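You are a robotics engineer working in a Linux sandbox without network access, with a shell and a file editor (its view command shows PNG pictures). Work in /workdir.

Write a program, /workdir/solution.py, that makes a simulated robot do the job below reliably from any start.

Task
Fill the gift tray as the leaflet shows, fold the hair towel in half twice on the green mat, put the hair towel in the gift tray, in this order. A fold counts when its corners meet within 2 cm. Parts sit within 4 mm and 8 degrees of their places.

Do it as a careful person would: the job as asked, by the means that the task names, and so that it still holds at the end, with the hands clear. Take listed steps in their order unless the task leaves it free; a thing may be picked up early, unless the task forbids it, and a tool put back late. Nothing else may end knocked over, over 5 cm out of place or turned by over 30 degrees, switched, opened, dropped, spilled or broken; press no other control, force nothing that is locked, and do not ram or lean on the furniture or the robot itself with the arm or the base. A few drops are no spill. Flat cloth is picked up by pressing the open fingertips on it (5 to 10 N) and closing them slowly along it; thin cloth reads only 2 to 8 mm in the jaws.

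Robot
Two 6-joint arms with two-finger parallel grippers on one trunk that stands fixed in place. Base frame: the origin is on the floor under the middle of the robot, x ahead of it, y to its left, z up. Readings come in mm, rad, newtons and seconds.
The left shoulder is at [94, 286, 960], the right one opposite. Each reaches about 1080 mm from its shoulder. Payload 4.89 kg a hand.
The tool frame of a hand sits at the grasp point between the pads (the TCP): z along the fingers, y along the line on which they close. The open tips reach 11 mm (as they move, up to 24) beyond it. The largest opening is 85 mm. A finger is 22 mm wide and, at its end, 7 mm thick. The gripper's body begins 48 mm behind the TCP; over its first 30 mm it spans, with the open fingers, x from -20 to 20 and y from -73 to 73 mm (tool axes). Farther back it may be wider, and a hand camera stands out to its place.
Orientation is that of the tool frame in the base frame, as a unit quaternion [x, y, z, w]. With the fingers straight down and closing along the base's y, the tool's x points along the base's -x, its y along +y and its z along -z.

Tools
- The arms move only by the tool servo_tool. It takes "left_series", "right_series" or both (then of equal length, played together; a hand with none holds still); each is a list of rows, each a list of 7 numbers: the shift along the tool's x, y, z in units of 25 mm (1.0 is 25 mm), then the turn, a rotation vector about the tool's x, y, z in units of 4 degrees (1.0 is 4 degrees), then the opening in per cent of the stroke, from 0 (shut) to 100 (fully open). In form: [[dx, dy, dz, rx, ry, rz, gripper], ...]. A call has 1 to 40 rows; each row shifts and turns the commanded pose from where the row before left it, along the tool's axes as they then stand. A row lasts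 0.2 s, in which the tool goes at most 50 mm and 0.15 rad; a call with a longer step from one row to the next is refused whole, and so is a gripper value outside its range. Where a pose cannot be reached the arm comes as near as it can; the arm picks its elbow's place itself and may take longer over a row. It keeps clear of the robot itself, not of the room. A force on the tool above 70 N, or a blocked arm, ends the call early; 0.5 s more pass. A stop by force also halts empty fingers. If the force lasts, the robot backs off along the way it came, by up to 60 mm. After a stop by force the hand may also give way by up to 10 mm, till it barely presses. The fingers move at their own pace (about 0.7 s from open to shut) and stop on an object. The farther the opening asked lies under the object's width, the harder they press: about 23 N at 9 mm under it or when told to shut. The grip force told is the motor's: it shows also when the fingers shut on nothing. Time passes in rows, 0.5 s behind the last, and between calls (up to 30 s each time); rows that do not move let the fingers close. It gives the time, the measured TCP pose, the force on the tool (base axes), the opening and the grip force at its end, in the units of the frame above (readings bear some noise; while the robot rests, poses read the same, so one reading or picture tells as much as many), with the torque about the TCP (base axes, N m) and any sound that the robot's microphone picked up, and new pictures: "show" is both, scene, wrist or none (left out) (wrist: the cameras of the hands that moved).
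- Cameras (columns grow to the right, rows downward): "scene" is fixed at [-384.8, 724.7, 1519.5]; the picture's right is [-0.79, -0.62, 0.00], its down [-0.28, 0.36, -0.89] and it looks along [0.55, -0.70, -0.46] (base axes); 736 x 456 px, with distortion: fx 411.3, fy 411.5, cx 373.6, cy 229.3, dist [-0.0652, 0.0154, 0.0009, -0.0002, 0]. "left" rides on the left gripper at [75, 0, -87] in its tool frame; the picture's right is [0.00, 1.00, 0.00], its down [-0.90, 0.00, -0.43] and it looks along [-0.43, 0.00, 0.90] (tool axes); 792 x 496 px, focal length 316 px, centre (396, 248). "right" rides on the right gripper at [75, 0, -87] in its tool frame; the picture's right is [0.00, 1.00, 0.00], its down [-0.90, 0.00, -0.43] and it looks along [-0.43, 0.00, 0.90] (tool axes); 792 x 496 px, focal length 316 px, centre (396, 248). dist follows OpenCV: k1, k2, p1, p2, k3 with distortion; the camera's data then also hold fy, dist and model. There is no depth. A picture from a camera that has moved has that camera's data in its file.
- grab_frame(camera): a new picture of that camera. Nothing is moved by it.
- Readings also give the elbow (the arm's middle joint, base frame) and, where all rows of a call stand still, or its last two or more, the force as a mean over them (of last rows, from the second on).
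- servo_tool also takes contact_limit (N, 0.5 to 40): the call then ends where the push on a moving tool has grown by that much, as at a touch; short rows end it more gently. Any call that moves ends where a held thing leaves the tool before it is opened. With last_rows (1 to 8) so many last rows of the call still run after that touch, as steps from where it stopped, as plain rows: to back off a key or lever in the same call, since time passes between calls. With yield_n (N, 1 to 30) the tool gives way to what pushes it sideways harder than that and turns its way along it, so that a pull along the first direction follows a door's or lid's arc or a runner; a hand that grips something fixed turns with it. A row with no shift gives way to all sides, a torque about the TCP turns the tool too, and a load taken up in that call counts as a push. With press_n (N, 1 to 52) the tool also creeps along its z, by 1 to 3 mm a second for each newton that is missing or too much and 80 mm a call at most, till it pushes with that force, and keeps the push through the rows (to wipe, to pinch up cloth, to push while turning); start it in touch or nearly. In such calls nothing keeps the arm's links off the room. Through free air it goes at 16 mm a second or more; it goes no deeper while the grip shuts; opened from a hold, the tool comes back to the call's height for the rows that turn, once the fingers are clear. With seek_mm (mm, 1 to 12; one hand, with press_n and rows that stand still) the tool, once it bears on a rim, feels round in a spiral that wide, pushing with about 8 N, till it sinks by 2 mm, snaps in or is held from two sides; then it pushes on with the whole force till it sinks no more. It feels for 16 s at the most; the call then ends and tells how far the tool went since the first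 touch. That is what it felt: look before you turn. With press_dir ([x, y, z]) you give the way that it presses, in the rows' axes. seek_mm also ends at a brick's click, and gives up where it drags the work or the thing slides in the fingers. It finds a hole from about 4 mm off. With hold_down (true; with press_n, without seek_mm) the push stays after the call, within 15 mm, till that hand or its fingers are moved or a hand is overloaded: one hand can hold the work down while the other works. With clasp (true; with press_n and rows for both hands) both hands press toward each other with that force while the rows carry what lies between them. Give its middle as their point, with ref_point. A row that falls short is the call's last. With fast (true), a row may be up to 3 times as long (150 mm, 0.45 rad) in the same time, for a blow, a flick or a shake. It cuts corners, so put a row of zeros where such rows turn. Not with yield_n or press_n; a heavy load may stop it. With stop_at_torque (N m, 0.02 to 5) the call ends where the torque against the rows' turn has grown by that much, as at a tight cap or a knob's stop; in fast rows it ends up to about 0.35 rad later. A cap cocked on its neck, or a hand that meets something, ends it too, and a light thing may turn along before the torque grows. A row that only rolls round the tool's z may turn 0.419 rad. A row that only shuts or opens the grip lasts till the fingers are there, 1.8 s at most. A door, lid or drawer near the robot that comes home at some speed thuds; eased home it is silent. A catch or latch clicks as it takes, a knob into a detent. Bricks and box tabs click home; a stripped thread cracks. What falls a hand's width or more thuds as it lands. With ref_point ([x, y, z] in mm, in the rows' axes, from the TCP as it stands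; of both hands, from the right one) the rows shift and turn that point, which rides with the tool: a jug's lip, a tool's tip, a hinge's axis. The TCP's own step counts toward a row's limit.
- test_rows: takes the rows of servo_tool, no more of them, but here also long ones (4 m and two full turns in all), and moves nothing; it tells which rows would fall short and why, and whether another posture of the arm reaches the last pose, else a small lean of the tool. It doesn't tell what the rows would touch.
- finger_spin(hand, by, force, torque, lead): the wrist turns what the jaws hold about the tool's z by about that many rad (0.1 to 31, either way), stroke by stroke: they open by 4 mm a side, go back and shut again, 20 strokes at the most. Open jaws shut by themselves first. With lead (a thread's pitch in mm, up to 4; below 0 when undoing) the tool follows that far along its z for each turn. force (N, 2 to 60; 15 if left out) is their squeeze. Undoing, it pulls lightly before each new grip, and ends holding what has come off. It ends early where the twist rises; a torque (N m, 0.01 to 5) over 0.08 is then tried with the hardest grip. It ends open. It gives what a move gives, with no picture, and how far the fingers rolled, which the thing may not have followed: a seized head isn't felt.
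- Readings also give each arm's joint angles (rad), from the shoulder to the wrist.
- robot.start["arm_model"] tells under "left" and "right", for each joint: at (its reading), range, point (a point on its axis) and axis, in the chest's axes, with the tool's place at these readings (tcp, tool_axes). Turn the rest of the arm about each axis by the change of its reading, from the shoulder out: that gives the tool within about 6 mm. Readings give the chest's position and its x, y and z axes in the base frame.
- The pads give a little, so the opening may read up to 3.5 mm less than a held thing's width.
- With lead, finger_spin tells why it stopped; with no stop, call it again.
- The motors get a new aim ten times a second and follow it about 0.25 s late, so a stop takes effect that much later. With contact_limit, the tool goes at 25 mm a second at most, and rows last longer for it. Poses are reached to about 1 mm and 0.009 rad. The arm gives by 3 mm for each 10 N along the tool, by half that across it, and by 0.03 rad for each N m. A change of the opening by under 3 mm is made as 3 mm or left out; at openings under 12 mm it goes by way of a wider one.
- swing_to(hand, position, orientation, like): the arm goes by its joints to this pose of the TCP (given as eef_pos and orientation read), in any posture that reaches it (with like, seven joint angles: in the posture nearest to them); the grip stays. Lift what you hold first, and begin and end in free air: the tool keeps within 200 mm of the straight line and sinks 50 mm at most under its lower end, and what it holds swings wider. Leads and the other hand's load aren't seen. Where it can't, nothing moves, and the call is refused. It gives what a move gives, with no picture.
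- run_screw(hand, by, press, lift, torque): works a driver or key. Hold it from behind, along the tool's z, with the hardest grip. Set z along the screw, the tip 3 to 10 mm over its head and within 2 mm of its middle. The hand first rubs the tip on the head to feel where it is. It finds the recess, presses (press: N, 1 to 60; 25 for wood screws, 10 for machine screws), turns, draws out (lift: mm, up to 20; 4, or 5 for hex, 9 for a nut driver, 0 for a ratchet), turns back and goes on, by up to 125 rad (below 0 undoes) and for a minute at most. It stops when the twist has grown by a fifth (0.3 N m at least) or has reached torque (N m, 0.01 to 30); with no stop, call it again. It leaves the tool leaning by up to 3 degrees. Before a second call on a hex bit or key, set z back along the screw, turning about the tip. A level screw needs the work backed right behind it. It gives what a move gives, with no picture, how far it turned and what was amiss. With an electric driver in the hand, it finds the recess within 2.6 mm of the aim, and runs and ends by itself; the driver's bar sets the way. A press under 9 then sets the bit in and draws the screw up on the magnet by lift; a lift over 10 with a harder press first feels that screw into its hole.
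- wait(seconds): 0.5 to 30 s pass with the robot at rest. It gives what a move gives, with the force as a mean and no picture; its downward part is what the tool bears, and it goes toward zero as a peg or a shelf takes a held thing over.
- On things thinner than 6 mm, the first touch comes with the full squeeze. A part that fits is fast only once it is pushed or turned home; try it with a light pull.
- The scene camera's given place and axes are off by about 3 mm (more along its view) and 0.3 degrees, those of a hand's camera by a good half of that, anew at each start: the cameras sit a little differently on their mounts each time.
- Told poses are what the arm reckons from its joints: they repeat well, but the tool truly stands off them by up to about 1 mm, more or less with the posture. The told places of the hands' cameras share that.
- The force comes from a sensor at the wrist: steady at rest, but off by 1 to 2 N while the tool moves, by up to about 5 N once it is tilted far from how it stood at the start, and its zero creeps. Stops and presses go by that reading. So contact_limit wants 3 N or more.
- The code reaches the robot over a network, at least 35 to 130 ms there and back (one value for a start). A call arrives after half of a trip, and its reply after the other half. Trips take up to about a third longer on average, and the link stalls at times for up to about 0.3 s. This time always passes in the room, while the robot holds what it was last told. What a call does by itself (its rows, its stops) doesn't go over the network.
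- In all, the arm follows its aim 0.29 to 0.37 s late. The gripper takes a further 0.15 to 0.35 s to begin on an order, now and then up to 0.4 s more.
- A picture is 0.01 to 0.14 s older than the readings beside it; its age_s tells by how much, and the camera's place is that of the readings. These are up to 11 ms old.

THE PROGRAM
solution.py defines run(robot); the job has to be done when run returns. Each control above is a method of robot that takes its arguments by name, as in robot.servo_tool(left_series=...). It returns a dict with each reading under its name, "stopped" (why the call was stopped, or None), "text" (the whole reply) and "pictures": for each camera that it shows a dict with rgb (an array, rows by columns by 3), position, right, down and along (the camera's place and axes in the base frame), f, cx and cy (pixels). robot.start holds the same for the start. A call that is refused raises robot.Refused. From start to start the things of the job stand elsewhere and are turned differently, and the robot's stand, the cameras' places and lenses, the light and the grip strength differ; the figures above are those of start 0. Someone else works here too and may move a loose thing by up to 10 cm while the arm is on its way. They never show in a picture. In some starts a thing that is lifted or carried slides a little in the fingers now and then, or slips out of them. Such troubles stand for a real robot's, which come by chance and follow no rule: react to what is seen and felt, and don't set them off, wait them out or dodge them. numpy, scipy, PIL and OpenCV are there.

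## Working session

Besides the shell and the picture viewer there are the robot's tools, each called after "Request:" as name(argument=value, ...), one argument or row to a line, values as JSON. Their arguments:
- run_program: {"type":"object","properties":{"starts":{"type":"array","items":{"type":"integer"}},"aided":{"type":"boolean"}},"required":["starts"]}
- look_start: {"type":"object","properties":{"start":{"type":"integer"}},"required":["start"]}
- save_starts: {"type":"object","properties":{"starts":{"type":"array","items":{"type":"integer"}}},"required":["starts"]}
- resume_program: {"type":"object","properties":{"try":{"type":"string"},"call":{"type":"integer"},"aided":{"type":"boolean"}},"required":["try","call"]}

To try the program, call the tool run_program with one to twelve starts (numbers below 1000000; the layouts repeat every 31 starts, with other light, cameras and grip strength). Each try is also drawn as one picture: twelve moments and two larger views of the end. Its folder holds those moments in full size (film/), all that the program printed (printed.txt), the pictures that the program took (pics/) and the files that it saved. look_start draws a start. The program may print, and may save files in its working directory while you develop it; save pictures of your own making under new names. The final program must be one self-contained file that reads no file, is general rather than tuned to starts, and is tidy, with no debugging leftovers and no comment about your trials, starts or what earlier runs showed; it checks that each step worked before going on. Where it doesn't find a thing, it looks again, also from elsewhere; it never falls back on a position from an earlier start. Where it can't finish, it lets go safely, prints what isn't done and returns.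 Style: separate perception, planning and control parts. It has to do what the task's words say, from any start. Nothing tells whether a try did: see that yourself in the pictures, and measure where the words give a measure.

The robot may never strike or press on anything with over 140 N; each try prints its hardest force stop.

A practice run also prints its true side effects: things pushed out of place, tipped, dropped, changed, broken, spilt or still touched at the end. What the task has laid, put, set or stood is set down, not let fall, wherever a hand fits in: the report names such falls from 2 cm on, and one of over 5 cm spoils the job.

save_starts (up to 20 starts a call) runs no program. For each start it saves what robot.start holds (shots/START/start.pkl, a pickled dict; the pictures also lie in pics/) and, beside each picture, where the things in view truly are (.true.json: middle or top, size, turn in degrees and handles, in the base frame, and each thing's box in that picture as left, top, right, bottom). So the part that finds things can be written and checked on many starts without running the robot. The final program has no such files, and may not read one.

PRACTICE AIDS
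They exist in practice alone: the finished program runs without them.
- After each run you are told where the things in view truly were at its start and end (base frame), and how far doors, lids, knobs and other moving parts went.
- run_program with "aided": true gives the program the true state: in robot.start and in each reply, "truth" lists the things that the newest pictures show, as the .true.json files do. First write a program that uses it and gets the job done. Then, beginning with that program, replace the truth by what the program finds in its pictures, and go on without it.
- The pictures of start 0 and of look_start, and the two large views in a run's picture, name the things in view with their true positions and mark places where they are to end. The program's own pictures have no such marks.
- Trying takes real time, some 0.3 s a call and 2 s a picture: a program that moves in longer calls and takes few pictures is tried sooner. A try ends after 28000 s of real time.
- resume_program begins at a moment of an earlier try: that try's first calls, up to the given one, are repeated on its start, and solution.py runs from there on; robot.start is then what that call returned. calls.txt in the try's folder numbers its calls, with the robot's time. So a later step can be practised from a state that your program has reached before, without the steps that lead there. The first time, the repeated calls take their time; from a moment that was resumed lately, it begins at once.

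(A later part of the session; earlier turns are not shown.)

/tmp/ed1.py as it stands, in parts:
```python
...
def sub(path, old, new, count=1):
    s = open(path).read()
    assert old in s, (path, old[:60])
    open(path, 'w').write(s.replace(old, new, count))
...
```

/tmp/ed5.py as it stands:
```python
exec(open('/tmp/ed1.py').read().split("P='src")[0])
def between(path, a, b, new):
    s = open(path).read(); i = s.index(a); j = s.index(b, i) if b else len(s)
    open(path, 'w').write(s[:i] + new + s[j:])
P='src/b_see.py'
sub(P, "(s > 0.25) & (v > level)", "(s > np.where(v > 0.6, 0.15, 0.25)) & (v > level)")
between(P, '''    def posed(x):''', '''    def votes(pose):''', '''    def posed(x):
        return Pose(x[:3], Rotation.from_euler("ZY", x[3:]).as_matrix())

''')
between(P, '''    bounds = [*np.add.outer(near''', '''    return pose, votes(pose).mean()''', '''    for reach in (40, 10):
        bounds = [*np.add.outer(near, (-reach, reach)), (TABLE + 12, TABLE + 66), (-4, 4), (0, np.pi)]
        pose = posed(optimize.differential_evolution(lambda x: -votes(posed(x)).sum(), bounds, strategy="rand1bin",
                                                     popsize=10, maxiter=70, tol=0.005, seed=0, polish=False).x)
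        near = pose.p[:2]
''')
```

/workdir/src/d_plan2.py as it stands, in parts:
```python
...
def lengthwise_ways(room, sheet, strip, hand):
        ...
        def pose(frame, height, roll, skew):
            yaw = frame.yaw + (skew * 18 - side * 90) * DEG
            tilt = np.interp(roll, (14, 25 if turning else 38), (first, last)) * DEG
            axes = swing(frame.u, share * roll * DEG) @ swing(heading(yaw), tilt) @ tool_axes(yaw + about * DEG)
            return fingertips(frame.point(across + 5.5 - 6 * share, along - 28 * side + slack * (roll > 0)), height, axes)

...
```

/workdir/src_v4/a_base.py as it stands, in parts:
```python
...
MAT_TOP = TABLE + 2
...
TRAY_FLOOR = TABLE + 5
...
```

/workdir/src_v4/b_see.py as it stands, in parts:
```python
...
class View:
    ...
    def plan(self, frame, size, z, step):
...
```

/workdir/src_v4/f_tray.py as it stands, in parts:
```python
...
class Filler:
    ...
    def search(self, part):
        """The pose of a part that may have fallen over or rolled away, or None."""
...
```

```bash
cd /workdir; cat src/g_towel.py src/h_run.py; cat dev/note.py dev/x2.py dev/cfg.py dev/b.sh
```

```text
class Folder:
    """Spreads the towel, folds it twice and tows it into the tray, going by what it looks like after each step."""

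    LOOK_HEIGHT, CLOSE_HEIGHT = 450.0, 240.0
    STEPS = 90
    # The towel's width and length after no, one and two folds, and by how much each may be off.
    SHAPES = (((TOWEL_WIDTH, TOWEL_LENGTH), (13, 36)),
              ((TOWEL_WIDTH / 2 + 5, TOWEL_LENGTH + 7), (9, 14)),
              ((TOWEL_WIDTH / 2 + 8, TOWEL_LENGTH / 2 + 4), (16, 28)))

    def __init__(self, hands, bench):
        self.hands, self.bench, self.room = hands, bench, hands.room
        self.place = plan_place(self.room.mat)
        self.watcher = self.room.nearest(self.place.o)[0]
        self.expected, self.away = self.room.mat.o, self.place.u
        self.held, self.missed = [], []
        self.share = 0.0  # of the towel's face that showed before it was last spread
        self.stage = 0  # the number of folds made; 3 once the towel is in the tray
        self.rejected = 0  # folds that were found untrue
        self.fruitless = 0  # grows with the steps that have led to no fold

    def finish(self):
        """Go on till the towel lies folded in the tray."""
        corners = self.room.mat.corners(np.array(MAT_SIZE) - 120)
        spot = min(corners, key=lambda xy: length(xy - self.room.arms[self.watcher].base[:2]))
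        self.hands.calibrate(self.watcher, spot, self.LOOK_HEIGHT)
        for _ in range(self.STEPS):
            try:
                note_step(self)
                if self.step():
                    return
            except Setback as setback:
                print(f"Trying again: {setback}")
                self.fruitless += 2
                self.lay_back()
        raise Setback("the towel did not come to lie folded in the tray")

    def step(self):
        """Do what the towel's present shape calls for; True once it lies neatly in the tray."""
        cloth = self.inspect()
        sheet = cloth.sheet(self.away)
        note_cloth(self, cloth, sheet)
        folds = next((k for k, shape in enumerate(self.SHAPES[:self.stage + 1]) if sheet and sheet.measures(*shape)), None)
        if cloth.on_tray:
            self.bench.look_at_tray()
            in_bay = folds == 2 and self.room.tray.moved(BAY, 0).holds(sheet.corners, np.add(BAY_SIZE, 40)).all()
            if in_bay and self.is_neat(sheet, 3):
                return True
        elif folds is not None and self.is_neat(sheet, folds):
            if (self.fold_lengthwise, self.fold_crosswise, self.stow)[folds](sheet):
                self.stage, self.fruitless = folds + 1, 0
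                return False
        bundled, self.stage = self.stage > 0 and cloth.share < 0.4, 0
        if bundled or cloth.on_tray or self.fruitless >= (14 if cloth.share > 0.8 else 10):
            self.fruitless = 0
            self.fetch(cloth)
        else:
            self.fruitless += 1
            self.open_out(cloth)
        return False

    def inspect(self):
        """The towel's outline, from more than one place where a first view does not hold all of it."""
        hands, room, views, target = self.hands, self.room, [], self.expected
        sights = [room.tray.o, room.mat.point(0, -150), room.mat.point(0, 150), room.mat.o]
        for attempt, sight in enumerate(sights):
            watchers = [self.watcher] if length(target - self.place.o) < 250 else HANDS
            views.append(hands.look(target, self.LOOK_HEIGHT + 20 * attempt, [bearing(self.away), 0.0], watchers,
                                    slants=(10, 17, 24, 32, 40), lead=10.0, jaws=dict.fromkeys(HANDS, 0.0)))
            if any(hands.holds_cloth(h) for h in HANDS):
                raise Setback("the towel hangs from the fingers")
            cloth = Cloth(views, room.mat, room.tray)
            if cloth.found and cloth.hidden.mean() < 0.01:
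                break
            target = cloth.outline[cloth.hidden].mean(0) if cloth.found else sight
        if not cloth.found:
            raise Setback("the towel is not to be seen")
        self.expected = cloth.centre
        return cloth

    def look_closely(self, xy):
        return self.hands.look(xy, self.CLOSE_HEIGHT, bearing(self.away) + np.array([0, 90, -90, 180]) * DEG, lead=8.0)

    def is_neat(self, sheet, stage):
        """Whether the towel lies flat and the folds made so far are true, as seen from close above."""
        leeway = 0.5 * self.rejected
        neat = sheet.rounded < (13, 10, 14, 14)[stage] + 4 * leeway and (stage < 2 or sheet.sides[2] < TOWEL_LENGTH / 2 + 11 + leeway)
        if neat and stage > 0:
            z, limit = ((MAT_TOP + 9, 13.5), (MAT_TOP + 16, 15), (TRAY_FLOOR + 16, 15.5))[stage - 1]
            corners = [sheet.corner(k) for k in ((1, 2) if stage == 1 else (1,))]
            neat = all(corner_spread(self.look_closely(c.tip - 40 * c.outward), c, z) + note_close(self, stage, sheet) < limit + leeway for c in corners)
        note('' if neat else ' REJECT', end='')
        self.rejected += stage > 0 and not neat
        return neat

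    def take(self, grips, height, openings, lean=(0.0, 0.0)):
        """Pinch the cloth at each grip, feeling for it from a height; each opening is tried in turn."""
        hands = self.hands
        hands.travel([{h: grip.shifted(height * UP) for h, grip in grips.items()}], dict.fromkeys(grips, openings[0]))
        for hand, grip in grips.items():
            hands.feel(hand, pressed(grip), 4)
        for hand, grip in grips.items():
            further = list(openings[1:])
            while not hands.pinch(hand, lean):
                note_held(self, f'MISS {hand[0]} {hands.opening(hand)}')
                if not further:
                    self.missed.append(grip.p[:2])
                    raise Setback("the fingers did not get hold of the towel")
                hands.set_jaws({hand: NIP}, rest=1)
                hands.move({hand: [grip.raised(hands.aim[hand].p[2] + 20)]}, 100)
                hands.set_jaws({hand: further.pop(0)}, rest=1)
                hands.feel(hand, pressed(grip), 4)
        self.missed = []

    def carry(self, ways, speed):
        """Move hands that hold the towel, and see that they still do."""
        self.hands.move(ways, speed, eased=True)
        if not all(self.hands.holds_cloth(hand) for hand in ways):
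            raise Setback("the towel slipped from the fingers")

    def slide(self, start, goal):
        """Push the towel over the mat with two fingertips."""
        hands = self.hands
        hand, first, last = plan_slide(self.room, start, goal)
        hands.travel([{hand: first}], {hand: 70})
        note_held(self, f'slide {hand[0]} {start.local(goal.o).round()} {wrap(goal.yaw - start.yaw) / DEG:.0f}')
        hands.feel(hand, pressed(first), 3)
        hands.move({hand: [last.raised(hands.aim[hand].p[2])]}, 70, eased=True,
                   press_n=3, press_dir=[float(v) for v in -first.R[2]])
        hands.move({hand: [hands.aim[hand].raised(SAFE)]}, 120)
        self.expected = goal.o
        self.held = [(goal.point(*start.local(xy)), times) for xy, times in self.held]

    def open_out(self, cloth):
        """Lift the towel by two corners, stretch the cloth between them and trail it on to the mat."""
        hands, place = self.hands, self.place
        pairs = corner_pairs(cloth, place, self.held, self.missed)
        astray = length(cloth.centre - place.o) > 40
        plan = plan_opening(self.room, place, pairs[:1] if astray else pairs[:5])
        if plan is None:
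            return self.slide(Frame(cloth.centre, place.yaw), place.moved(0, 0, 0 if astray else 30 * DEG))
        both, half = plan

        def ways(half, part):
            return {spreading.hand: spreading.way(half)[part] for spreading in both}

        doubled = cloth.share < min(0.66, self.share + 0.06)
        self.take({spreading.hand: spreading.grip for spreading in both}, 45, (NIP, NIP + 3, NIP + 7, PINCH) if doubled else (PINCH, GRASP))
        self.share = 0.0 if doubled else cloth.share
        note('nip' * doubled, end='')
        note_open(self, both)
        self.carry({spreading.hand: [spreading.grip.raised(SAFE)] for spreading in both}, 150)
        self.carry(ways(half, np.s_[:1]), 150)
        widest = 176 if doubled and min(hands.opening(h) for h in HANDS) <= 4.2 else 195
        hands.play(hands.tracks(ways(widest, np.s_[:1]), 12), contact_limit=3.5)
        tips = [hands.pose(h).p + FINGER_TIP * hands.pose(h).R[:, 2] for h in HANDS]
        half = min(length(tips[0] - tips[1]) / 2 - 2, widest)
        note_held(self, f'half {half:.0f}')
        self.carry(ways(half, np.s_[1:2]), 150)
        hands.move(ways(half, np.s_[2:]), 130, eased=True)
        self.held = [(s.way(half)[-1].p[:2], times_held(s.grip.p[:2], self.held) + 1) for s in both]
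        self.expected, self.away = place.o, place.u
        hands.set_jaws(dict.fromkeys(HANDS, 30), rest=1)
        hands.move({h: [drawn_back(hands.aim[h], 20, 90)] for h in HANDS}, 150)

    def fold_lengthwise(self, sheet):
        """Lift the towel by its long middle line, so that the halves hang together, and lay them down."""
        hands = self.hands
        plan = plan_lengthwise_fold(self.room, sheet)
        if plan is None:
            return False
        ways, strip = plan
        self.take({h: way[0] for h, way in ways.items()}, 14, (PINCH, GRASP))
        self.held, self.share = [(strip.point(-60, v), 2) for v in (190, -190)], 1.0
        note_held(self, 'f1')
        self.carry({h: way[1:-4] for h, way in ways.items()}, 120)
        self.carry({h: way[-4:] for h, way in ways.items()}, 120)
        self.expected, self.away = strip.o, strip.u
        hands.set_jaws({h: max(16, 2.75 * hands.opening(h) + 3) for h in HANDS}, rest=1)
        hands.move({h: [drawn_back(hands.aim[h], 35, 14)] for h in HANDS}, 100)
        hands.move({h: [drawn_back(hands.aim[h], 10, 70)] for h in HANDS}, 100, dict.fromkeys(HANDS, 36))
        return True

    def fold_crosswise(self, strip):
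        """Carry the left end of the strip over to the right one, and pull it on till the stripe lies in the fold."""
        hands = self.hands
        plan = plan_crosswise_fold(self.room, strip)
        if plan is None:
            return False
        hand = plan.hand
        self.held, self.share = [], 1.0
        self.take({hand: plan.grip}, 14, [GRASP], -strip.frame.v)
        note_held(self, f'f2 {note_f2}')
        pulled = self.pull_over(plan, 2 * STRIPE * strip.hem_left)
        note(f' pulled {pulled:.0f}', end='')
        self.expected = strip.frame.point(0, -TOWEL_LENGTH / 4)
        gone, jaws = (0, 5, 12, 18, 20), (20, 34, 46, 50, 50)
        hands.play({hand: [plan.pose(plan.SHORT - pulled - v, 34, opening) for v, opening in zip(gone, jaws)]}, {hand: jaws})
        hands.move({hand: plan.away()[:2]}, 80)
        self.sweep(plan.frame)
        return True

    def pull_over(self, plan, late):
        """Carry the held end over, and pull it on till the ends meet; how far that was.

        The stripe comes up over the fold just as they do, or so much later where it lies beyond the middle.
        """
        hand, spine = plan.hand, plan.frame.moved(-40, 205)
        for pulled in np.arange(0, plan.FARTHEST, plan.HOP):
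            self.carry({hand: plan.hop(late + pulled) if pulled else plan.arc(late)}, 100 if pulled else 130)
            showing = stripe_showing(self.hands.view(hand), spine)
            if showing is None or showing > 0.75:
                goal = 0.7 * pulled + np.interp(showing or 0, (0.75, 1.1, 2.5, 4.5), (6.5, 4.5, 3, 0))
                if late:
                    self.carry({hand: plan.arc(late + pulled)[:1:-1] + plan.arc(goal - plan.HOP)[3:]}, 130)
                elif goal < pulled + 1:
                    return pulled
                self.carry({hand: plan.hop(goal)}, 100)
                return goal
        self.stage = 0
        self.carry({hand: plan.arc()[::-1] + [plan.grip.shifted(10 * UP)]}, 130)
        raise Setback("the stripe did not come up over the fold")

    def sweep(self, frame):
        """Brush forward any end that lies folded back on top."""
        plan = plan_sweep(self.room, frame)
        if plan:
            hand, way = plan
            self.hands.travel([{hand: way[0]}], {hand: 56})
            self.hands.move({hand: way[1:]}, 80)

    def stow(self, packet):
        """Take the folded towel by its spine and tow it over the tray's wall into the bay."""
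        hands, opening, onward = self.hands, 42.0, packet.frame.v
        self.bench.look_at_tray()
        tray = self.room.tray
        plan = plan_stowing(self.room, packet, tray)
        if plan is None:
            return False
        hand, ready, ways = plan
        hands.travel([{hand: ready}], {hand: opening})
        hands.feel(hand, ready.shifted(-16 * UP), 3, 20)
        hands.move({hand: [hands.aim[hand].shifted(at(-28 * onward, 1))]}, 60)
        jaws = np.r_[np.linspace(opening, 0, 7)[1:], 0, 0, 0]
        shut = opening - np.maximum(np.r_[opening, jaws[:-1]], 12)
        hands.play({hand: [hands.aim[hand].shifted(at(-0.354 * gone * onward, -0.27 * gone)) for gone in shut]}, {hand: jaws})
        note_held(self, f'spine {hand[0]}')
        if hands.opening(hand) < 4:
            raise Setback("the fingers did not get hold of the folded towel")
        for way, speed in zip(ways, (100, 100, 60)):
            self.carry({hand: way}, speed)
        self.expected, self.away = tray.point(BAY, 0), tray.u
        end = hands.aim[hand]
        hands.play({hand: [end.shifted(rise * UP) for rise in (0, 2, 5, 7, 7)]}, {hand: [20, 26, 32, 32, 32]})
        hands.move({hand: ways[-1][:1]}, 50, {hand: 50})
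        hands.move({hand: ways[-1][1:]}, 100)
        return True

    def fetch(self, cloth):
        """Take the towel with one hand, wherever and however it lies, and trail it on to the mat."""
        hand, grip = plan_fetching(self.room, cloth, self.place, self.missed)
        self.take({hand: grip}, 70, (NIP, PINCH))
        note_held(self, 'fetch')
        self.held, self.share = [], 0.0
        self.put_down(hand, plan_trailing(self.room, hand, grip, self.place))

    def put_down(self, hand, way):
        self.expected, self.away = self.place.o, self.place.u
        self.hands.move({hand: way}, 150, eased=True)
        self.hands.set_jaws({hand: 45})
        self.hands.rise(hand)

    def lay_back(self):
        """After a setback: trail what is still held on to the mat, let go and rise."""
        hands = self.hands
        for hand in sorted(HANDS, key=lambda h: (hands.holds_cloth(h), hands.aim[h].p[2])):
            with contextlib.suppress(Setback):
                if hands.holds_cloth(hand) and hands.aim[hand].p[2] > TABLE + 70 and not hands.holds_cloth(other_hand(hand)):
                    way = plan_trailing(self.room, hand, hands.aim[hand], self.place)
                    self.put_down(hand, way or [hands.aim[hand].raised(TABLE + 70)])
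            with contextlib.suppress(Setback):
                hands.set_jaws({hand: max(hands.jaws[hand], 35)})
                hands.withdraw(hand)


def run(robot):
    hands = Hands(robot, Room(robot.start))
    bench = Bench(hands)
    missing, stowed = PARTS, False
    try:
        bench.survey()
        filler = Filler(hands, bench)
        missing = filler.fill()
        Folder(hands, bench).finish()
        stowed = True
        missing = filler.fill()
    except Setback as setback:
        print(f"Giving up: {setback}")
    hands.retire()
    undone = [f"the {part.name} is not in its place" for part in missing] + ["the towel is not folded in the tray"] * (not stowed)
    print("Not done: " + "; ".join(undone) if undone else "Done.")
note_f2 = []
LOG = []
def note(*a, **k): print(*a, **k)
def truth_corners(f):
    t = [t for t in f.hands.dbg.get('truth') or [] if 'towel' in t['name']]
    return np.array(t[0]['own_corners']) if t else None
def rel(c, frame):
    q = frame.local(c); return q, round(max(length(a - b) for a in q for b in q))
def note_cloth(f, cloth, sheet):
    c = truth_corners(f); s = f"t{f.hands.reply['time']:.0f} a{cloth.share:.2f} {getattr(cloth, 'dbg', '')} {sheet.sides.round().astype(int).tolist() if sheet else ''}"
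    if c is not None and sheet:
        q, S = rel(c, sheet.frame); k = sheet.frame.local(sheet.corners)
        if sheet.sides[2] < 300: q = q[np.argsort(c[:, 2])]; s += f' S{S} {(q - k[1]).round().astype(int).tolist()}'
        elif sheet.sides[0] < 200: q = q[np.argsort(c[:, 2] + 100 * (q[:, 1] > 0))]; s += f' {(q - k[[1, 1, 2, 2]]).round().astype(int).tolist()}'
        else: s += f' {[(q[np.linalg.norm(q - p, axis=1).argmin()] - p).round().astype(int).tolist() for p in k]}'
    print(s.replace(', ', ','))
def note_held(f, tag): print(' ', tag, [f.hands.opening(h) for h in HANDS if f.hands.jaws[h] == 0 and f.hands.opening(h) > 0.5], end=';')
def note_rel(f, hand): pass
def grab(hands, hand):
    hands.dbg = hands.robot.grab_frame(camera=hand); return hands.dbg
def note_open(f, both):
    c = truth_corners(f); k = [] if c is None else [(int(np.linalg.norm(c[:, :2] - b.grip.p[:2], axis=1).argmin()), int(np.linalg.norm(c[:, :2] - b.grip.p[:2], axis=1).min())) for b in both]
    note_held(f, f"open{both[0].sense:+.0f} {k}".replace(', ', ','))
def note_where():
    import traceback; return '>'.join(f'{x.name}:{x.lineno}' for x in traceback.extract_stack()[-7:-3])
def note_why(s, poses, spare=0.0):
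    for h, p in poses.items():
        if s.body(h, p, spare) is None:
            tag = f"{h[0]}{p.p.round().astype(int).tolist()}"; m, s.mat = s.mat, None; b = s.body(h, p, spare); s.mat = m
            if b is not None:
                e = s.RADII[:, None] - s.clearance(b); return f'{tag} obstacle seg{e.max(1).argmax()} by {e.max():.0f}'
            r = s.arms[h].solve(p)
            return tag + (' reach' if r is None or r[0][2] < .17 + .04 * spare else ' cam' if (p.p + p.R @ [75, 0, -95])[2] < TABLE + 54 else f' joint/knuckle{r[0].round(1)}')
    return 'gap' + str([p.p.round().astype(int).tolist() for p in poses.values()])
def note_fail(hands, tracks):
    for k, poses in enumerate(zip(*tracks.values())):
        poses = {**hands.aim, **dict(zip(tracks, poses))}
        if not hands.room.allows(poses): print(' NOWAY', note_where(), k, note_why(hands.room, poses)); return
def note_stop(hands, options):
    if 'contact_limit' not in options or '70' in hands.reply['stopped']: print(' STOP', note_where(), hands.reply['stopped'][:70], {h[0]: (hands.pose(h).p.round().astype(int).tolist(), hands.force(h).round().tolist()) for h in HANDS})
def truth_part(f, part):
    return next((t for t in f.hands.dbg.get('truth') or [] if part.name in t['name'] and 'centre' in t), None)
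def note_seat(f, part):
    p = f.places[part]; print(f' {part.name[:4]}', p and f.seat(part).local(p.o).round(1).tolist(), end='')
def note_carry(f, part, way, stops):
    if not way: print(' HIGH', end='')
def note_fallen(f, part, pose, near):
    t = truth_part(f, part)
    if t and pose: print('', t['tilt'], f.room.tray.local(np.array(t['centre'])).round().tolist(), 'near', round(length(near - t['centre'][:2])), pose and ((pose.p - t['centre']).round().astype(int).tolist(), round(np.degrees(np.arccos(min(1, pose.R[2, 2]))))))
def note_stock(f):
    for part in PARTS:
        t, p = truth_part(f, part), f.places[part]
        if t and t['tilt'] < 5 and (p is None or length(p.o - t['centre'][:2]) > 8): print(f' STOCK {part.name[:4]}', p and round(length(p.o - t['centre'][:2])), end='')
def note_hop(f, plan): pass
CLOSE = []
class TimeUp(Exception): pass
def note_step(f):
    if f.hands.reply['time'] > TMAX: raise TimeUp('time')
def note_close(f, stage, sheet):
    import pickle; hands = f.hands
    CLOSE.append((stage, hands.dbg['pictures'], truth_corners(f), hands.camera_error, hands.gains, {h: hands.pose(h).R for h in HANDS}, vars(f.room.mat), vars(f.room.tray), sheet.corners))
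    print(f'#{len(CLOSE) - 1}', end=''); pickle.dump(CLOSE, open('close.pkl', 'wb')); return 0
_run = run
def run(robot):
    if not FILL: Filler.fill = lambda s: setattr(s.room, 'filled', True) or []
    try: _run(robot)
    except TimeUp: print('TIME UP')
FILL, TMAX = True, 1500
# build solution.py from src/ (+ dev/note.py + extra debug files)
cd /workdir; cat src/*.py dev/note.py "$@" > solution.py; python3 -m py_compile solution.py; date
```

```bash
cd /workdir; ls runs | tail -30; for d in runs/057_*; do echo "== $d"; grep -E "F1|REJECT|pulled" $d/printed.txt | cut -c1-230; done | head -120
```

```text
053_start825
053_start826
053_start829
053_start835
054_start813
055_start829
056_start835
056_start902
056_start903
056_start904
056_start906
056_start907
056_start908
056_start911
056_start913
056_start916
056_start919
056_start927
057_start931
057_start932
057_start933
057_start936
057_start940
057_start947
057_start948
057_start954
057_start964
057_start978
057_start979
057_start985
== runs/057_start931
 F1 (1,0,0,(1.0,8,8,0),(1.0,8,8,0))  f1 [4.4, 4.4];t367 a0.52 (7,11,-334,593) [144,139,424,425] [[-13,11],[-4,1],[-9,-1],[-3,-10]]
 e0,0#0 e8,0#1  f2 ['r', 0, 0, 0, 0, 130] [10.8]; w0.0/64 w0.0/64 w0.0/64 w0.0/64 w0.0/64 w0.0/64 w0.1/64 w0.3/64 w1.0/64 pulled 32t430 a0.28 (11,8,449,0) [148,143,210,222] S19 [[-18,20],[-8,10],[-5,6],[-6,19]]
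 e0,20#3 REJECT  MISS l 2.4 [2.4];  fetch [10.0];t515 a0.26 (17,71,185,12) 
 F1 (0,-26,0,(1.0,8,8,0),(1.0,8,8,0))  f1 [4.4, 4.4];t777 a0.52 (6,11,-296,598) [143,139,421,424] [[-11,9],[-3,-1],[-8,-1],[-3,-8]]
 e0,0#4 e7,0#5  f2 ['r', 0, 0, 0, 0, 130] [9.2]; w0.2/64 w1.6/64 pulled 7t822 a0.27 (10,8,395,0) [146,147,207,217] S14 [[-15,9],[-5,-1],[-4,5],[-7,13]]
== runs/057_start932
 F1 (21,-1,0,(1.0,8,8,0),(1.0,8,8,0))  f1 [5.9, 4.3];t482 a0.53 (7,9,-330,670) [145,140,421,426] [[-14,12],[-6,3],[-10,0],[-5,-9]]
 e0,0#0 e8,0#1  f2 ['r', 0, 0, 0, 0, 130] [8.8]; w1.7/64 pulled 4t524 a0.27 (8,6,430,0) [143,145,206,217] S13 [[-12,12],[-2,3],[-8,5],[-9,12]]
== runs/057_start933
 F1 (97,31,92,(0.8,-8,-24,180),(1.0,16,8,0))  f1 [4.8, 6.5];t401 a0.52 (6,14,-314,460) [143,138,418,429] [[-9,9],[-6,1],[-4,-11],[-10,-6]]
 e0,0#0 e10,0#1  f2 ['l', 0, 0, 22, 0, 130] [9.7]; w0.0/64 w0.0/64 w0.0/64 w0.0/64 w0.0/64 w0.0/64 w1.2/64 pulled 24t450 a0.26 (6,6,427,0) [141,144,207,220] S13 [[-6,11],[-3,4],[-5,4],[-10,14]]
 e0,16#3 REJECT  fetch [8.0];t525 a0.26 (14,32,-57,0) 
 F1 (97,31,91,(0.8,-8,-24,180),(1.0,16,8,0))  f1 [6.8, 6.8];t1029 a0.52 (9,13,-307,234) [140,136,423,429] [[-9,14],[-6,0],[-8,0],[-5,-15]]
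 e0,0#4 e14,0#5 REJECT  MISS l 0.0 [];  MISS l 26.0 [26.0];  MISS l 30.0 [30.0];  MISS l 42.8 [42.8];Trying again: the fingers did not get hold of the towel
 F1 (97,31,91,(0.8,-8,-24,180),(1.0,16,8,0))  f1 [4.0, 4.4];t1428 a0.52 (7,11,453,-892) [142,139,421,428] [[-8,13],[-5,2],[-10,1],[-6,-11]]
 e0,0#6 e10,0#7  f2 ['l', 0, 0, 22, 0, 130] [9.1]; w0.0/61 w0.0/54 w0.0/47 w0.7/43 w2.0/40 pulled 15t1482 a0.27 (8,7,-440,0) [144,144,211,211] S15 [[-10,10],[-8,-1],[-2,9],[-11,14]]
== runs/057_start936
 F1 (23,-26,0,(1.0,8,8,0),(1.0,8,8,0))  f1 [3.8, 3.8];t350 a0.53 (6,12,-285,561) [144,140,418,425] [[-11,12],[-3,4],[-7,1],[-4,-9]]
 e0,0#0 e8,0#1  f2 ['r', 0, 0, 0, 0, 130] [8.3]; w0.2/64 w1.4/64 pulled 7t393 a0.27 (8,6,295,0) [145,145,208,218] S11 [[-13,14],[-5,7],[-9,5],[-10,15]]
 e0,18#3 REJECT  fetch [6.1];t466 a0.43  
 F1 (13,-6,0,(1.0,8,8,0),(1.0,8,8,0))  f1 [3.8, 3.8];t732 a0.52 (5,17,565,-895) [139,138,417,424] [[-2,4],[-12,12],[-4,1],[-3,-4]]
 e0,0#4 e6,0#5  f2 ['r', 0, 0, 0, 0, 130] [9.0]; w0.0/64 w0.0/64 w0.0/64 w0.0/64 w0.9/64 pulled 17t790 a0.27 (9,5,-476,0) [143,145,199,225] S16 [[-2,15],[-13,22],[-9,6],[-12,19]]
== runs/057_start940
 F1 (22,-26,0,(1.0,8,8,0),(1.0,8,8,0))  f1 [4.1, 4.1];t341 a0.53 (4,11,-331,724) [144,142,422,424] [[-15,12],[-5,4],[-10,1],[-4,-6]]
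 e0,0#0 e6,0#1  f2 ['r', 0, 0, 0, 0, 130] [9.2]; w0.0/64 w0.0/64 w1.0/64 pulled 11t385 a0.28 (9,6,455,0) [146,144,210,224] S17 [[-13,23],[-2,16],[-11,6],[-10,21]]
== runs/057_start947
 F1 (81,31,92,(0.4,-16,-32,180),(1.0,8,8,0))  f1 [4.1, 4.4];t577 a0.52 (7,7,-334,498) [141,140,419,427] [[-11,12],[-6,9],[-3,-1],[-3,-7]]
 e0,0#0 e7,0#1  f2 ['l', 0, 0, 28, 0, 130] [9.5]; w2.9/64 pulled 2t614 a0.27 (8,5,599,0) [147,143,209,220] S13 [[-9,13],[2,7],[-6,6],[-2,17]]
== runs/057_start948
 F1 (81,31,90,(0.6,-8,-32,180),(1.0,8,8,0))  f1 [6.3, 6.3];t456 a0.51 (9,14,-331,284) [140,138,416,430] [[-5,14],[-6,2],[-9,1],[-4,-14]]
 e0,0#0 e14,0#1 REJECT  slide l [-31. -76.] 0 [];t478 a0.50 (12,30,-322,769) 
 F1 (81,31,90,(0.6,-8,-32,180),(1.0,8,8,0))  f1 [6.3, 6.3];t679 a0.52 (10,14,-326,457) [139,141,419,430] [[-6,14],[-5,1],[-11,0],[-5,-16]]
 e0,0#2 e14,0#3 REJECT  MISS r 2.6 [4.3, 2.6];  MISS r 2.6 [4.0, 2.6];nip  open-1 [(1,27),(3,33)] [4.0, 7.3]; STOP step:1727>open_out:1821>carry:1785>move:1305 stopped in row 15 (left hand): the held thing left the tool; the comma
 F1 (81,24,88,(0.4,-8,-32,180),(1.0,8,8,0))  f1 [6.9, 4.3];t1130 a0.51 (6,11,468,-903) [138,140,419,423] [[-6,16],[-5,1],[-9,9],[-5,-7]]
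 e0,0#4 e12,0#5  f2 ['l', 0, 0, 28, 0, 130] [9.2]; w0.0/50 w0.0/43 w0.1/38 w1.2/34 pulled 13t1182 a0.27 (11,7,-399,0) [141,143,210,217] S17 [[-5,14],[-4,0],[-1,9],[-6,17]]
== runs/057_start954
 F1 (81,31,92,(0.4,-8,-32,180),(1.0,8,8,0))  f1 [3.6, 5.5];t450 a0.51 (6,6,-295,488) [139,139,418,423] [[-13,8],[-4,3],[-2,1],[0,-8]]
 e0,0#0 e7,0#1  f2 ['l', 0, 0, 28, 0, 130] [9.2]; w0.7/64 w2.4/64 pulled 6t489 a0.27 (10,8,565,0) [139,143,211,219] S19 [[-10,14],[2,9],[-2,5],[2,24]]
== runs/057_start964
 F1 (81,31,91,(0.8,-8,-32,180),(1.0,8,8,0))  f1 [3.9, 6.0];t275 a0.53 (5,8,-356,611) [141,137,424,433] [[-12,15],[-5,6],[-3,-3],[-1,-13]]
 e0,0#0 e10,0#1  f2 ['l', 0, 0, 28, 0, 130] [11.2]; w0.0/64 w0.0/64 w0.0/64 w0.0/64 w0.0/59 w0.0/58 w0.4/56 w2.0/54 pulled 28t330 a0.28 (7,6,635,0) [148,144,211,225] S15 [[-16,17],[-8,9],[-4,8],[-6,17]]
== runs/057_start978
 F1 (81,31,89,(0.4,-16,-32,180),(1.0,8,8,0))  f1 [4.0, 5.3];t291 a0.53 (6,16,-364,564) [141,136,416,427] [[-14,13],[-3,5],[-3,1],[0,-7]]
 e0,0#0 e8,0#1  f2 ['l', 0, 0, 28, 0, 130] [8.2]; w1.2/64 pulled 4t326 a0.28 (8,7,545,0) [141,144,211,219] S14 [[-12,12],[-1,5],[1,7],[-2,15]]
== runs/057_start979
 F1 (81,31,92,(0.4,-8,-32,180),(1.0,8,8,0))  f1 [5.6, 5.9];t321 a0.52 (6,8,-324,279) [143,137,420,427] [[-9,11],[-4,0],[-3,-3],[-2,-12]]
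 e0,0#0 e9,0#1  f2 ['l', 0, 0, 28, 0, 130] [9.4]; w0.0/64 w0.0/64 w0.0/64 w0.0/64 w0.0/64 w0.0/64 w0.0/64 w0.9/64 pulled 28t374 a0.27 (10,7,445,0) [150,142,210,221] S14 [[-15,16],[-11,5],[-6,7],[-5,18]]
 e0,16#3 REJECT  MISS l 1.8 [1.8];  fetch [4.5];t460 a0.31  
 F1 (81,31,90,(0.4,-8,-32,180),(1.0,8,8,0))  f1 [6.6, 6.3];t728 a0.52 (8,12,-303,454) [137,137,419,428] [[3,13],[-4,2],[-7,-1],[-3,-16]]
 e0,0#4 e12,0#5  f2 ['l', 0, 0, 28, 0, 130] [10.1]; w0.0/64 w0.0/64 w0.0/64 w0.0/64 w0.1/64 w0.9/58 pulled 20t776 a0.27 (7,6,133,0) [142,144,211,218] S16 [[0,13],[-7,1],[-3,8],[-2,17]]
== runs/057_start985
 F1 (81,31,89,(0.4,-8,-32,180),(1.0,8,8,0))  f1 [5.9, 4.3];t296 a0.54 (7,12,-363,311) [142,139,421,434] [[-15,18],[-5,6],[-6,-4],[-4,-14]]
 e0,0#0 e10,0#1  f2 ['l', 0, 0, 28, 0, 130] [9.6]; w0.0/64 w0.0/64 w0.0/60 w0.0/55 w0.0/52 w1.4/50 pulled 20t345 a0.28 (7,5,527,0) [144,146,209,223] S16 [[-17,17],[-5,6],[-4,10],[-7,18]]
```

```bash
cd /workdir; cat > /tmp/tab.py <<'E'
import re,glob,sys,numpy as np
rows=[]
for d in sorted(sum([glob.glob(f'runs/{r}_*') for r in sys.argv[1:]],[])):
    t=open(d+'/printed.txt').read()
    for m in re.finditer(r"f2 (\[[^\]]*\]) \[([\d.]*)\];((?: w[^ ]*)*) pulled (\d+)t\d+ a[\d.]+ \(([^)]*)\) (\[[^\]]*\]) S(\d+) (\[\[.*?\]\])\n( e[^\n]*)\n?( e[^\n]*)?",t):
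        c=np.array(eval(m[8])); ws=m[3].split()
        m2=re.search(r"e(\d+),(\d+)#\d+(?: REJECT)? tow (\S+)  spine . \[([\d.]+)\].*S(\d+) (\[\[.*?\]\])",m[9])
        s=f"{d[5:8]} {d[14:]} {m[1][2]} hops{len(ws)} {ws[-1]:9s} pull{m[4]:>3} hemL{int(int(m[5].split(',')[2])>0)} matS{m[7]} c1-c0 {c[1,1]-c[0,1]:+3d} c2-c1 {c[2,1]-c[1,1]:+3d} c3-c0 {c[3,1]-c[0,1]:+3d} u{np.ptp(c[:,0]):3d} {m[9][:7]}"
        if m2:
            k=np.array(eval(m2[6])); s+=f" | {m2[3]:14s} o{m2[4]:>4} S{m2[5]} c1-c0 {k[1,1]-k[0,1]:+3d} c2-c1 {k[2,1]-k[1,1]:+3d} c3-c0 {k[3,1]-k[0,1]:+3d} u{np.ptp(k[:,0]):3d} {(m[10] or '')[:7]}"
        print(s)
E
python3 /tmp/tab.py 056 057
```

```text
056 835 r hops5 w1.1      pull 20 hemL0 matS16 c1-c0  -8 c2-c1  -4 c3-c0  -3 u 10  e0,8#2 | l0,0,35        o 8.1 S16 c1-c0 -12 c2-c1  -3 c3-c0  +1 u  7  e0,12#
056 902 l hops1 w6.3      pull  0 hemL1 matS9 c1-c0  -9 c2-c1  +1 c3-c0  +0 u  2  e0,6#2 | r16,0,35       o 8.0 S16 c1-c0 -16 c2-c1 +13 c3-c0  +0 u  2  e0,12#
056 903 r hops2 w2.2      pull  7 hemL1 matS15 c1-c0 -11 c2-c1  -2 c3-c0  -4 u 11  e0,6#2 | l0,10,35       o 8.7 S16 c1-c0 -16 c2-c1 +11 c3-c0  -2 u  1  e0,8#3
056 904 l hops1 w1.8      pull  4 hemL1 matS14 c1-c0  -6 c2-c1  -1 c3-c0  +6 u  7  e0,10# | l0,10,35       o 8.5 S25 c1-c0  -7 c2-c1  +7 c3-c0 +17 u 12  e0,17#
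056 904 l hops1 w2.4      pull  3 hemL0 matS12 c1-c0  -6 c2-c1  -2 c3-c0  +2 u 10  e0,8#6 | l0,10,35       o 8.8 S18 c1-c0 -11 c2-c1 +12 c3-c0  +7 u 10  e0,14#
056 906 r hops1 w1.6      pull  4 hemL1 matS9 c1-c0  -5 c2-c1  -1 c3-c0  +2 u  8  e0,6#2 | l0,0,35        o 8.1 S9 c1-c0  -9 c2-c1  +2 c3-c0  +0 u  3  e0,4#3
056 907 r hops7 w1.5      pull 28 hemL1 matS21 c1-c0  -5 c2-c1 -14 c3-c0  -6 u 10  e0,14# | l0,0,35        o 8.7 S16 c1-c0  -5 c2-c1 -10 c3-c0  +0 u  7  e0,12#
056 908 r hops3 w1.6      pull 12 hemL1 matS16 c1-c0  -9 c2-c1  -7 c3-c0  -3 u  9  e0,8#2 | l0,0,35        o14.5 S17 c1-c0 -12 c2-c1  -3 c3-c0  +1 u  8  e0,12#
056 911 r hops2 w1.8      pull  8 hemL1 matS11 c1-c0  -4 c2-c1  -4 c3-c0  +1 u  7  e0,8#2 | l0,10,35       o 8.7 S16 c1-c0 -12 c2-c1  +9 c3-c0  +4 u  4 
056 911 r hops7 w1.1      pull 28 hemL0 matS21 c1-c0  -5 c2-c1 -11 c3-c0  -4 u 15  e0,9#5 | l0,10,35       o 8.4 S17 c1-c0  -5 c2-c1  -2 c3-c0  +4 u 15  e0,9#6
056 913 l hops3 w1.6      pull 12 hemL1 matS15 c1-c0  -6 c2-c1  -7 c3-c0  +2 u  8  e0,13# | l0,0,35        o 8.0 S17 c1-c0  -9 c2-c1  -4 c3-c0  +4 u  4  e0,16#
056 913 l hops3 w1.6      pull 12 hemL0 matS13 c1-c0  -5 c2-c1  -4 c3-c0  +4 u 12  e0,10# | l0,0,35        o 8.4 S16 c1-c0  -9 c2-c1  -3 c3-c0  +4 u  9  e0,14#
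056 919 r hops1 w2.5      pull  3 hemL1 matS11 c1-c0  -4 c2-c1  -2 c3-c0  +4 u  7  e0,8#2 | l0,0,35        o 8.8 S10 c1-c0  -9 c2-c1  -1 c3-c0  -2 u  4  e0,5#3
056 927 l hops1 w2.8      pull  2 hemL1 matS15 c1-c0  -9 c2-c1  -3 c3-c0  -3 u  8  e0,8#2 | l0,10,35       o 8.4 S14 c1-c0 -11 c2-c1  -2 c3-c0  +1 u  7  e0,12#
057 931 r hops9 w1.0/64   pull 32 hemL1 matS19 c1-c0 -10 c2-c1  -4 c3-c0  -1 u 13  e0,12# | l10,20,35,0    o14.8 S25 c1-c0 -10 c2-c1  +9 c3-c0 +14 u 11  e0,20#
057 931 r hops2 w1.6/64   pull  7 hemL1 matS14 c1-c0 -10 c2-c1  +6 c3-c0  +4 u 11  e0,8#6 | l10,20,35,0    o 9.6 S19 c1-c0 -16 c2-c1 +18 c3-c0  +3 u  6  e0,12#
057 932 r hops1 w1.7/64   pull  4 hemL1 matS13 c1-c0  -9 c2-c1  +2 c3-c0  +0 u 10  e0,6#2 | l0,0,35,1.1    o 8.8 S15 c1-c0 -15 c2-c1 +10 c3-c0  -2 u  4  e0,8#3
057 933 l hops7 w1.2/64   pull 24 hemL1 matS13 c1-c0  -7 c2-c1  +0 c3-c0  +3 u  7  e0,8#2 | l10,20,30,0.5  o 8.7 S21 c1-c0 -13 c2-c1 +13 c3-c0  +8 u  2  e0,16#
057 933 l hops5 w2.0/40   pull 15 hemL0 matS15 c1-c0 -11 c2-c1 +10 c3-c0  +4 u  9  e7,12#
057 936 r hops2 w1.4/64   pull  7 hemL1 matS11 c1-c0  -7 c2-c1  -2 c3-c0  +1 u  8  e0,10# | l0,0,35,1.1    o 9.9 S20 c1-c0 -10 c2-c1  +9 c3-c0 +10 u  5  e0,18#
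057 936 r hops5 w0.9/64   pull 17 hemL0 matS16 c1-c0  +7 c2-c1 -16 c3-c0  +4 u 11  e0,10# | l0,0,35,1.1    o12.8 S15 c1-c0  -6 c2-c1  -9 c3-c0  +0 u 10  e0,10#
057 940 r hops3 w1.0/64   pull 11 hemL1 matS17 c1-c0  -7 c2-c1 -10 c3-c0  -2 u 11  e0,12# | l0,0,35,1.1    o 8.3 S14 c1-c0  -5 c2-c1  -8 c3-c0  +1 u  8  e0,10#
057 947 l hops1 w2.9/64   pull  2 hemL1 matS13 c1-c0  -6 c2-c1  -1 c3-c0  +4 u 11  e0,6#2 | r0,0,35,1.1    o 9.5 S13 c1-c0 -12 c2-c1  +5 c3-c0  +0 u  6  e0,6#3
057 948 l hops4 w1.2/34   pull 13 hemL0 matS17 c1-c0 -14 c2-c1  +9 c3-c0  +3 u  5  e0,8#6 | r0,0,35,1.1    o 9.2 S19 c1-c0 -16 c2-c1 +13 c3-c0  +3 u  4  e0,15#
057 954 l hops2 w2.4/64   pull  6 hemL1 matS19 c1-c0  -5 c2-c1  -4 c3-c0 +10 u 12  e0,13# | r0,0,35,1.1    o 8.4 S15 c1-c0  -9 c2-c1  +0 c3-c0  +5 u  9  e0,10#
057 964 l hops8 w2.0/54   pull 28 hemL1 matS15 c1-c0  -8 c2-c1  -1 c3-c0  +0 u 12  e0,9#2 | r16,0,35,0     o 8.8 S20 c1-c0 -12 c2-c1  +8 c3-c0  +5 u 13  e0,15#
057 978 l hops1 w1.2/64   pull  4 hemL1 matS14 c1-c0  -7 c2-c1  +2 c3-c0  +3 u 13  e0,6#2 | r0,0,35,1.1    o 8.9 S13 c1-c0 -10 c2-c1  +2 c3-c0  +0 u 10  e0,7#3
057 979 l hops8 w0.9/64   pull 28 hemL1 matS14 c1-c0 -11 c2-c1  +2 c3-c0  +2 u 10  e0,10# | r0,0,35,1.1    o 8.0 S23 c1-c0 -12 c2-c1 +11 c3-c0  +9 u 10  e0,16#
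057 979 l hops6 w0.9/58   pull 20 hemL1 matS16 c1-c0 -12 c2-c1  +7 c3-c0  +4 u  7  e0,10# | r0,0,35,1.1    o 8.8 S17 c1-c0 -15 c2-c1 +12 c3-c0  +0 u  7  e0,12#
057 985 l hops6 w1.4/50   pull 20 hemL1 matS16 c1-c0 -11 c2-c1  +4 c3-c0  +1 u 13  e0,7#2 | r0,0,35,1.1    o 9.2 S19 c1-c0 -16 c2-c1 +14 c3-c0  +2 u 10  e0,14#
```

```bash
cd /workdir; cat runs/057_start933/printed.txt | cut -c1-330 | sed -n 18,40p; ls runs/057_start933 runs/057_start933/pics | head -30; grep -n "" runs/057_start933/calls.txt | awk 'NR>1' | sed -n 1,3p
```

```text
nip  open+1 [(1,33),(2,39)] [4.0, 6.8];  half 171 [4.0, 4.4];t823 a0.87  
  open-1 [(0,29),(3,41)] [6.8, 7.2];  half 148 [6.5, 6.5];t876 a0.92  
  open+1 [(1,31),(2,45)] [6.1, 6.5];  half 164 [4.4, 5.5];t925 a0.94 (7,15,571,-1712) [265,274,378,402] [[12,47],[1,2],[2,1],[1,1]]
  open+1 [(1,37),(2,42)] [6.1, 6.5];  half 169 [6.1, 4.8];t975 a0.97 (3,12,575,-1747) [271,269,412,389] [[1,-6],[3,-6],[5,0],[1,0]]
 F1 (97,31,91,(0.8,-8,-24,180),(1.0,16,8,0))  f1 [6.8, 6.8];t1029 a0.52 (9,13,-307,234) [140,136,423,429] [[-9,14],[-6,0],[-8,0],[-5,-15]]
 e0,0#4 e14,0#5 REJECT  MISS l 0.0 [];  MISS l 26.0 [26.0];  MISS l 30.0 [30.0];  MISS l 42.8 [42.8];Trying again: the fingers did not get hold of the towel
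t1091 a0.52 (8,16,-303,390) [141,136,421,427] [[-9,14],[-6,0],[-10,2],[-4,-11]]
  MISS l 0.0 [];  MISS l 26.0 [26.0];  MISS l 30.0 [30.0];  MISS l 42.8 [42.8];Trying again: the fingers did not get hold of the towel
t1143 a0.52 (7,17,-306,434) [141,136,418,429] [[-9,14],[-6,0],[-9,1],[-3,-12]]
  slide l [-22. -92.] 0 [];t1158 a0.49 (6,38,-236,829) 
  slide l [-10. -40.] 0 [];t1172 a0.47 (3,49,-162,619) 
nip  open-1 [(1,18),(2,118)] [6.1, 2.9];  half 173 [3.6, 2.5];t1221 a0.76  
  open+1 [(1,31),(3,27)] [4.4, 7.2];  half 192 [4.4, 6.5];t1267 a0.78  
  fetch [4.4];t1291 a0.33  
  open-1 [(2,66),(0,38)] [5.5, 7.2];  half 171 [5.5, 6.8];t1338 a0.80  
  open+1 [(2,37),(1,39)] [6.8, 7.2];  half 174 [6.5, 6.1];t1387 a0.97 (3,12,-104,1372) [274,268,409,398] [[1,-8],[-1,-5],[7,-2],[1,-1]]
 F1 (97,31,91,(0.8,-8,-24,180),(1.0,16,8,0))  f1 [4.0, 4.4];t1428 a0.52 (7,11,453,-892) [142,139,421,428] [[-8,13],[-5,2],[-10,1],[-6,-11]]
 e0,0#6 e10,0#7  f2 ['l', 0, 0, 22, 0, 130] [9.1]; w0.0/61 w0.0/54 w0.0/47 w0.7/43 w2.0/40 pulled 15t1482 a0.27 (8,7,-440,0) [144,144,211,211] S15 [[-10,10],[-8,-1],[-2,9],[-11,14]]
 e7,12#8 tow l16,20,30,1.1  spine l [8.7];TIME UP
runs/057_start933:
calls.txt
close.pkl
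film
film.png
pics
printed.txt
solution.py

runs/057_start933/pics:
000_left.json
000_left.png
000_right.json
000_right.png
000_scene.json
000_scene.png
002_left.json
002_left.png
003_right.json
003_right.png
006_left.json
006_left.png
008_left.json
008_left.png
011_left.json
011_left.png
013_left.json
013_left.png
015_left.json
015_left.png
2:2 1.8 s grab_frame
3:3 1.9 s grab_frame
4:4 5.9 s servo_tool
```

```bash
cd /workdir; cp -r src src_v5; cat > /tmp/ed9.py <<'E'
exec(open('/tmp/ed5.py').read().split("P='src/b_see")[0])
P='src/g_towel.py'
sub(P,"goal = 0.7 * pulled + np.interp(showing or 0, (0.75, 1.1, 2.5, 4.5), (6.5, 4.5, 3, 0))",
      "goal = np.interp(plan.roll, (0, 28), (0.8, 1)) * pulled + np.interp(showing or 0, (0.75, 1.1, 2.5, 4.5), (8, 6.5, 5, 1))")
sub(P,"((MAT_TOP + 9, 13.5), (MAT_TOP + 16, 15), (TRAY_FLOOR + 16, 15.5))","((MAT_TOP + 9, 14.5), (MAT_TOP + 16, 13.5), (TRAY_FLOOR + 16, 13.5))")
sub('src/d_plan2.py',"skew * 18 - side * 90","skew * 17 - side * 90")
E
python3 /tmp/ed9.py; grep -n "note\|dbg\|grab(" src/*.py | cut -c1-170; python3 -c "import pyflakes" ; python3 -c "import pycodestyle"; awk 'length>130' src/*.py | wc -l; awk 'length>120' src/*.py | wc -l
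```

```text
src/b_see.py:285:    note(f' fallen {fit:.2f}', end='')
src/c_cloth.py:145:        self.dbg = round(rounded), round(astray)
src/c_cloth.py:148:        self.dbg += int(np.sign(along[np.abs(along) > half[1] - 20]).sum()), int(np.sign(along[np.abs(along) < 30]).sum())
src/c_cloth.py:159:        note(' wNone', end='')
src/c_cloth.py:163:    note(f' w{np.percentile((whiteness * beside)[in_view].sum(1), 80) * plan.step:.1f}/{in_view.sum() * plan.step:.0f}', end='')
src/c_cloth.py:184:    note(f' e{gaps[0]:.0f},{gaps[1]:.0f}', end='')
src/d_plan.py:261:            note(f' [{hand[0]} lean {np.degrees(np.arccos(-grip.R[2, 2])):.0f}>{np.degrees(np.arccos(-down.R[2, 2])):.0f} free {elbow_room(room, hand, g
src/d_plan2.py:176:                best = (awkward, (ways, strip)); dbg = (*room.mat.local(strip.o).round().astype(int).tolist(), round(wrap(strip.yaw - sheet.frame.yaw) 
src/d_plan2.py:177:    if best[1]: note(' F1', str(dbg).replace(' ', ''), end='')
src/d_plan2.py:233:            note_f2[:] = [hand[0], carry.first, carry.last, carry.roll, round(carry.about), carry.onset]
src/d_plan2.py:283:            note(f' tow {hand[0]}{first},{tilt},{roll},{aside}', end='')
src/e_control.py:27:        picture = grab(self, hand)["pictures"][hand]
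src/e_control.py:45:            note_fail(self, tracks)
src/e_control.py:64:                note_stop(self, options)
src/f_tray.py:83:        note_stock(self)
src/f_tray.py:145:        note_seat(self, part)
src/f_tray.py:183:        note_carry(self, part, way, stops)
src/f_tray.py:199:        note(' EARLY', part.name, round(early, 1), hands.force(hand).round(), tray and self.room.tray.local(tray.o).round(1), end='')
src/f_tray.py:204:            note(' SEEK', (hands.pose(hand).p - seat.p).round(1), hands.reply['text'][:160], end='')
src/f_tray.py:232:                    note_fallen(self, part, pose, near)
src/g_towel.py:29:                note_step(self)
src/g_towel.py:42:        note_cloth(self, cloth, sheet)
src/g_towel.py:91:            neat = all(corner_spread(self.look_closely(c.tip - 40 * c.outward), c, z) + note_close(self, stage, sheet) < limit + leeway for c in corners
src/g_towel.py:92:        note('' if neat else ' REJECT', end='')
src/g_towel.py:105:                note_held(self, f'MISS {hand[0]} {hands.opening(hand)}')
src/g_towel.py:126:        note_held(self, f'slide {hand[0]} {start.local(goal.o).round()} {wrap(goal.yaw - start.yaw) / DEG:.0f}')
src/g_towel.py:150:        note('nip' * doubled, end='')
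src/g_towel.py:151:        note_open(self, both)
src/g_towel.py:158:        note_held(self, f'half {half:.0f}')
src/g_towel.py:175:        note_held(self, 'f1')
src/g_towel.py:193:        note_held(self, f'f2 {note_f2}')
src/g_towel.py:195:        note(f' pulled {pulled:.0f}', end='')
src/g_towel.py:247:        note_held(self, f'spine {hand[0]}')
src/g_towel.py:263:        note_held(self, 'fetch')
16
50Traceback (most recent call last):
  File "<string>", line 1, in <module>
    import pyflakes
ModuleNotFoundError: No module named 'pyflakes'
Traceback (most recent call last):
  File "<string>", line 1, in <module>
    import pycodestyle
ModuleNotFoundError: No module named 'pycodestyle'
```

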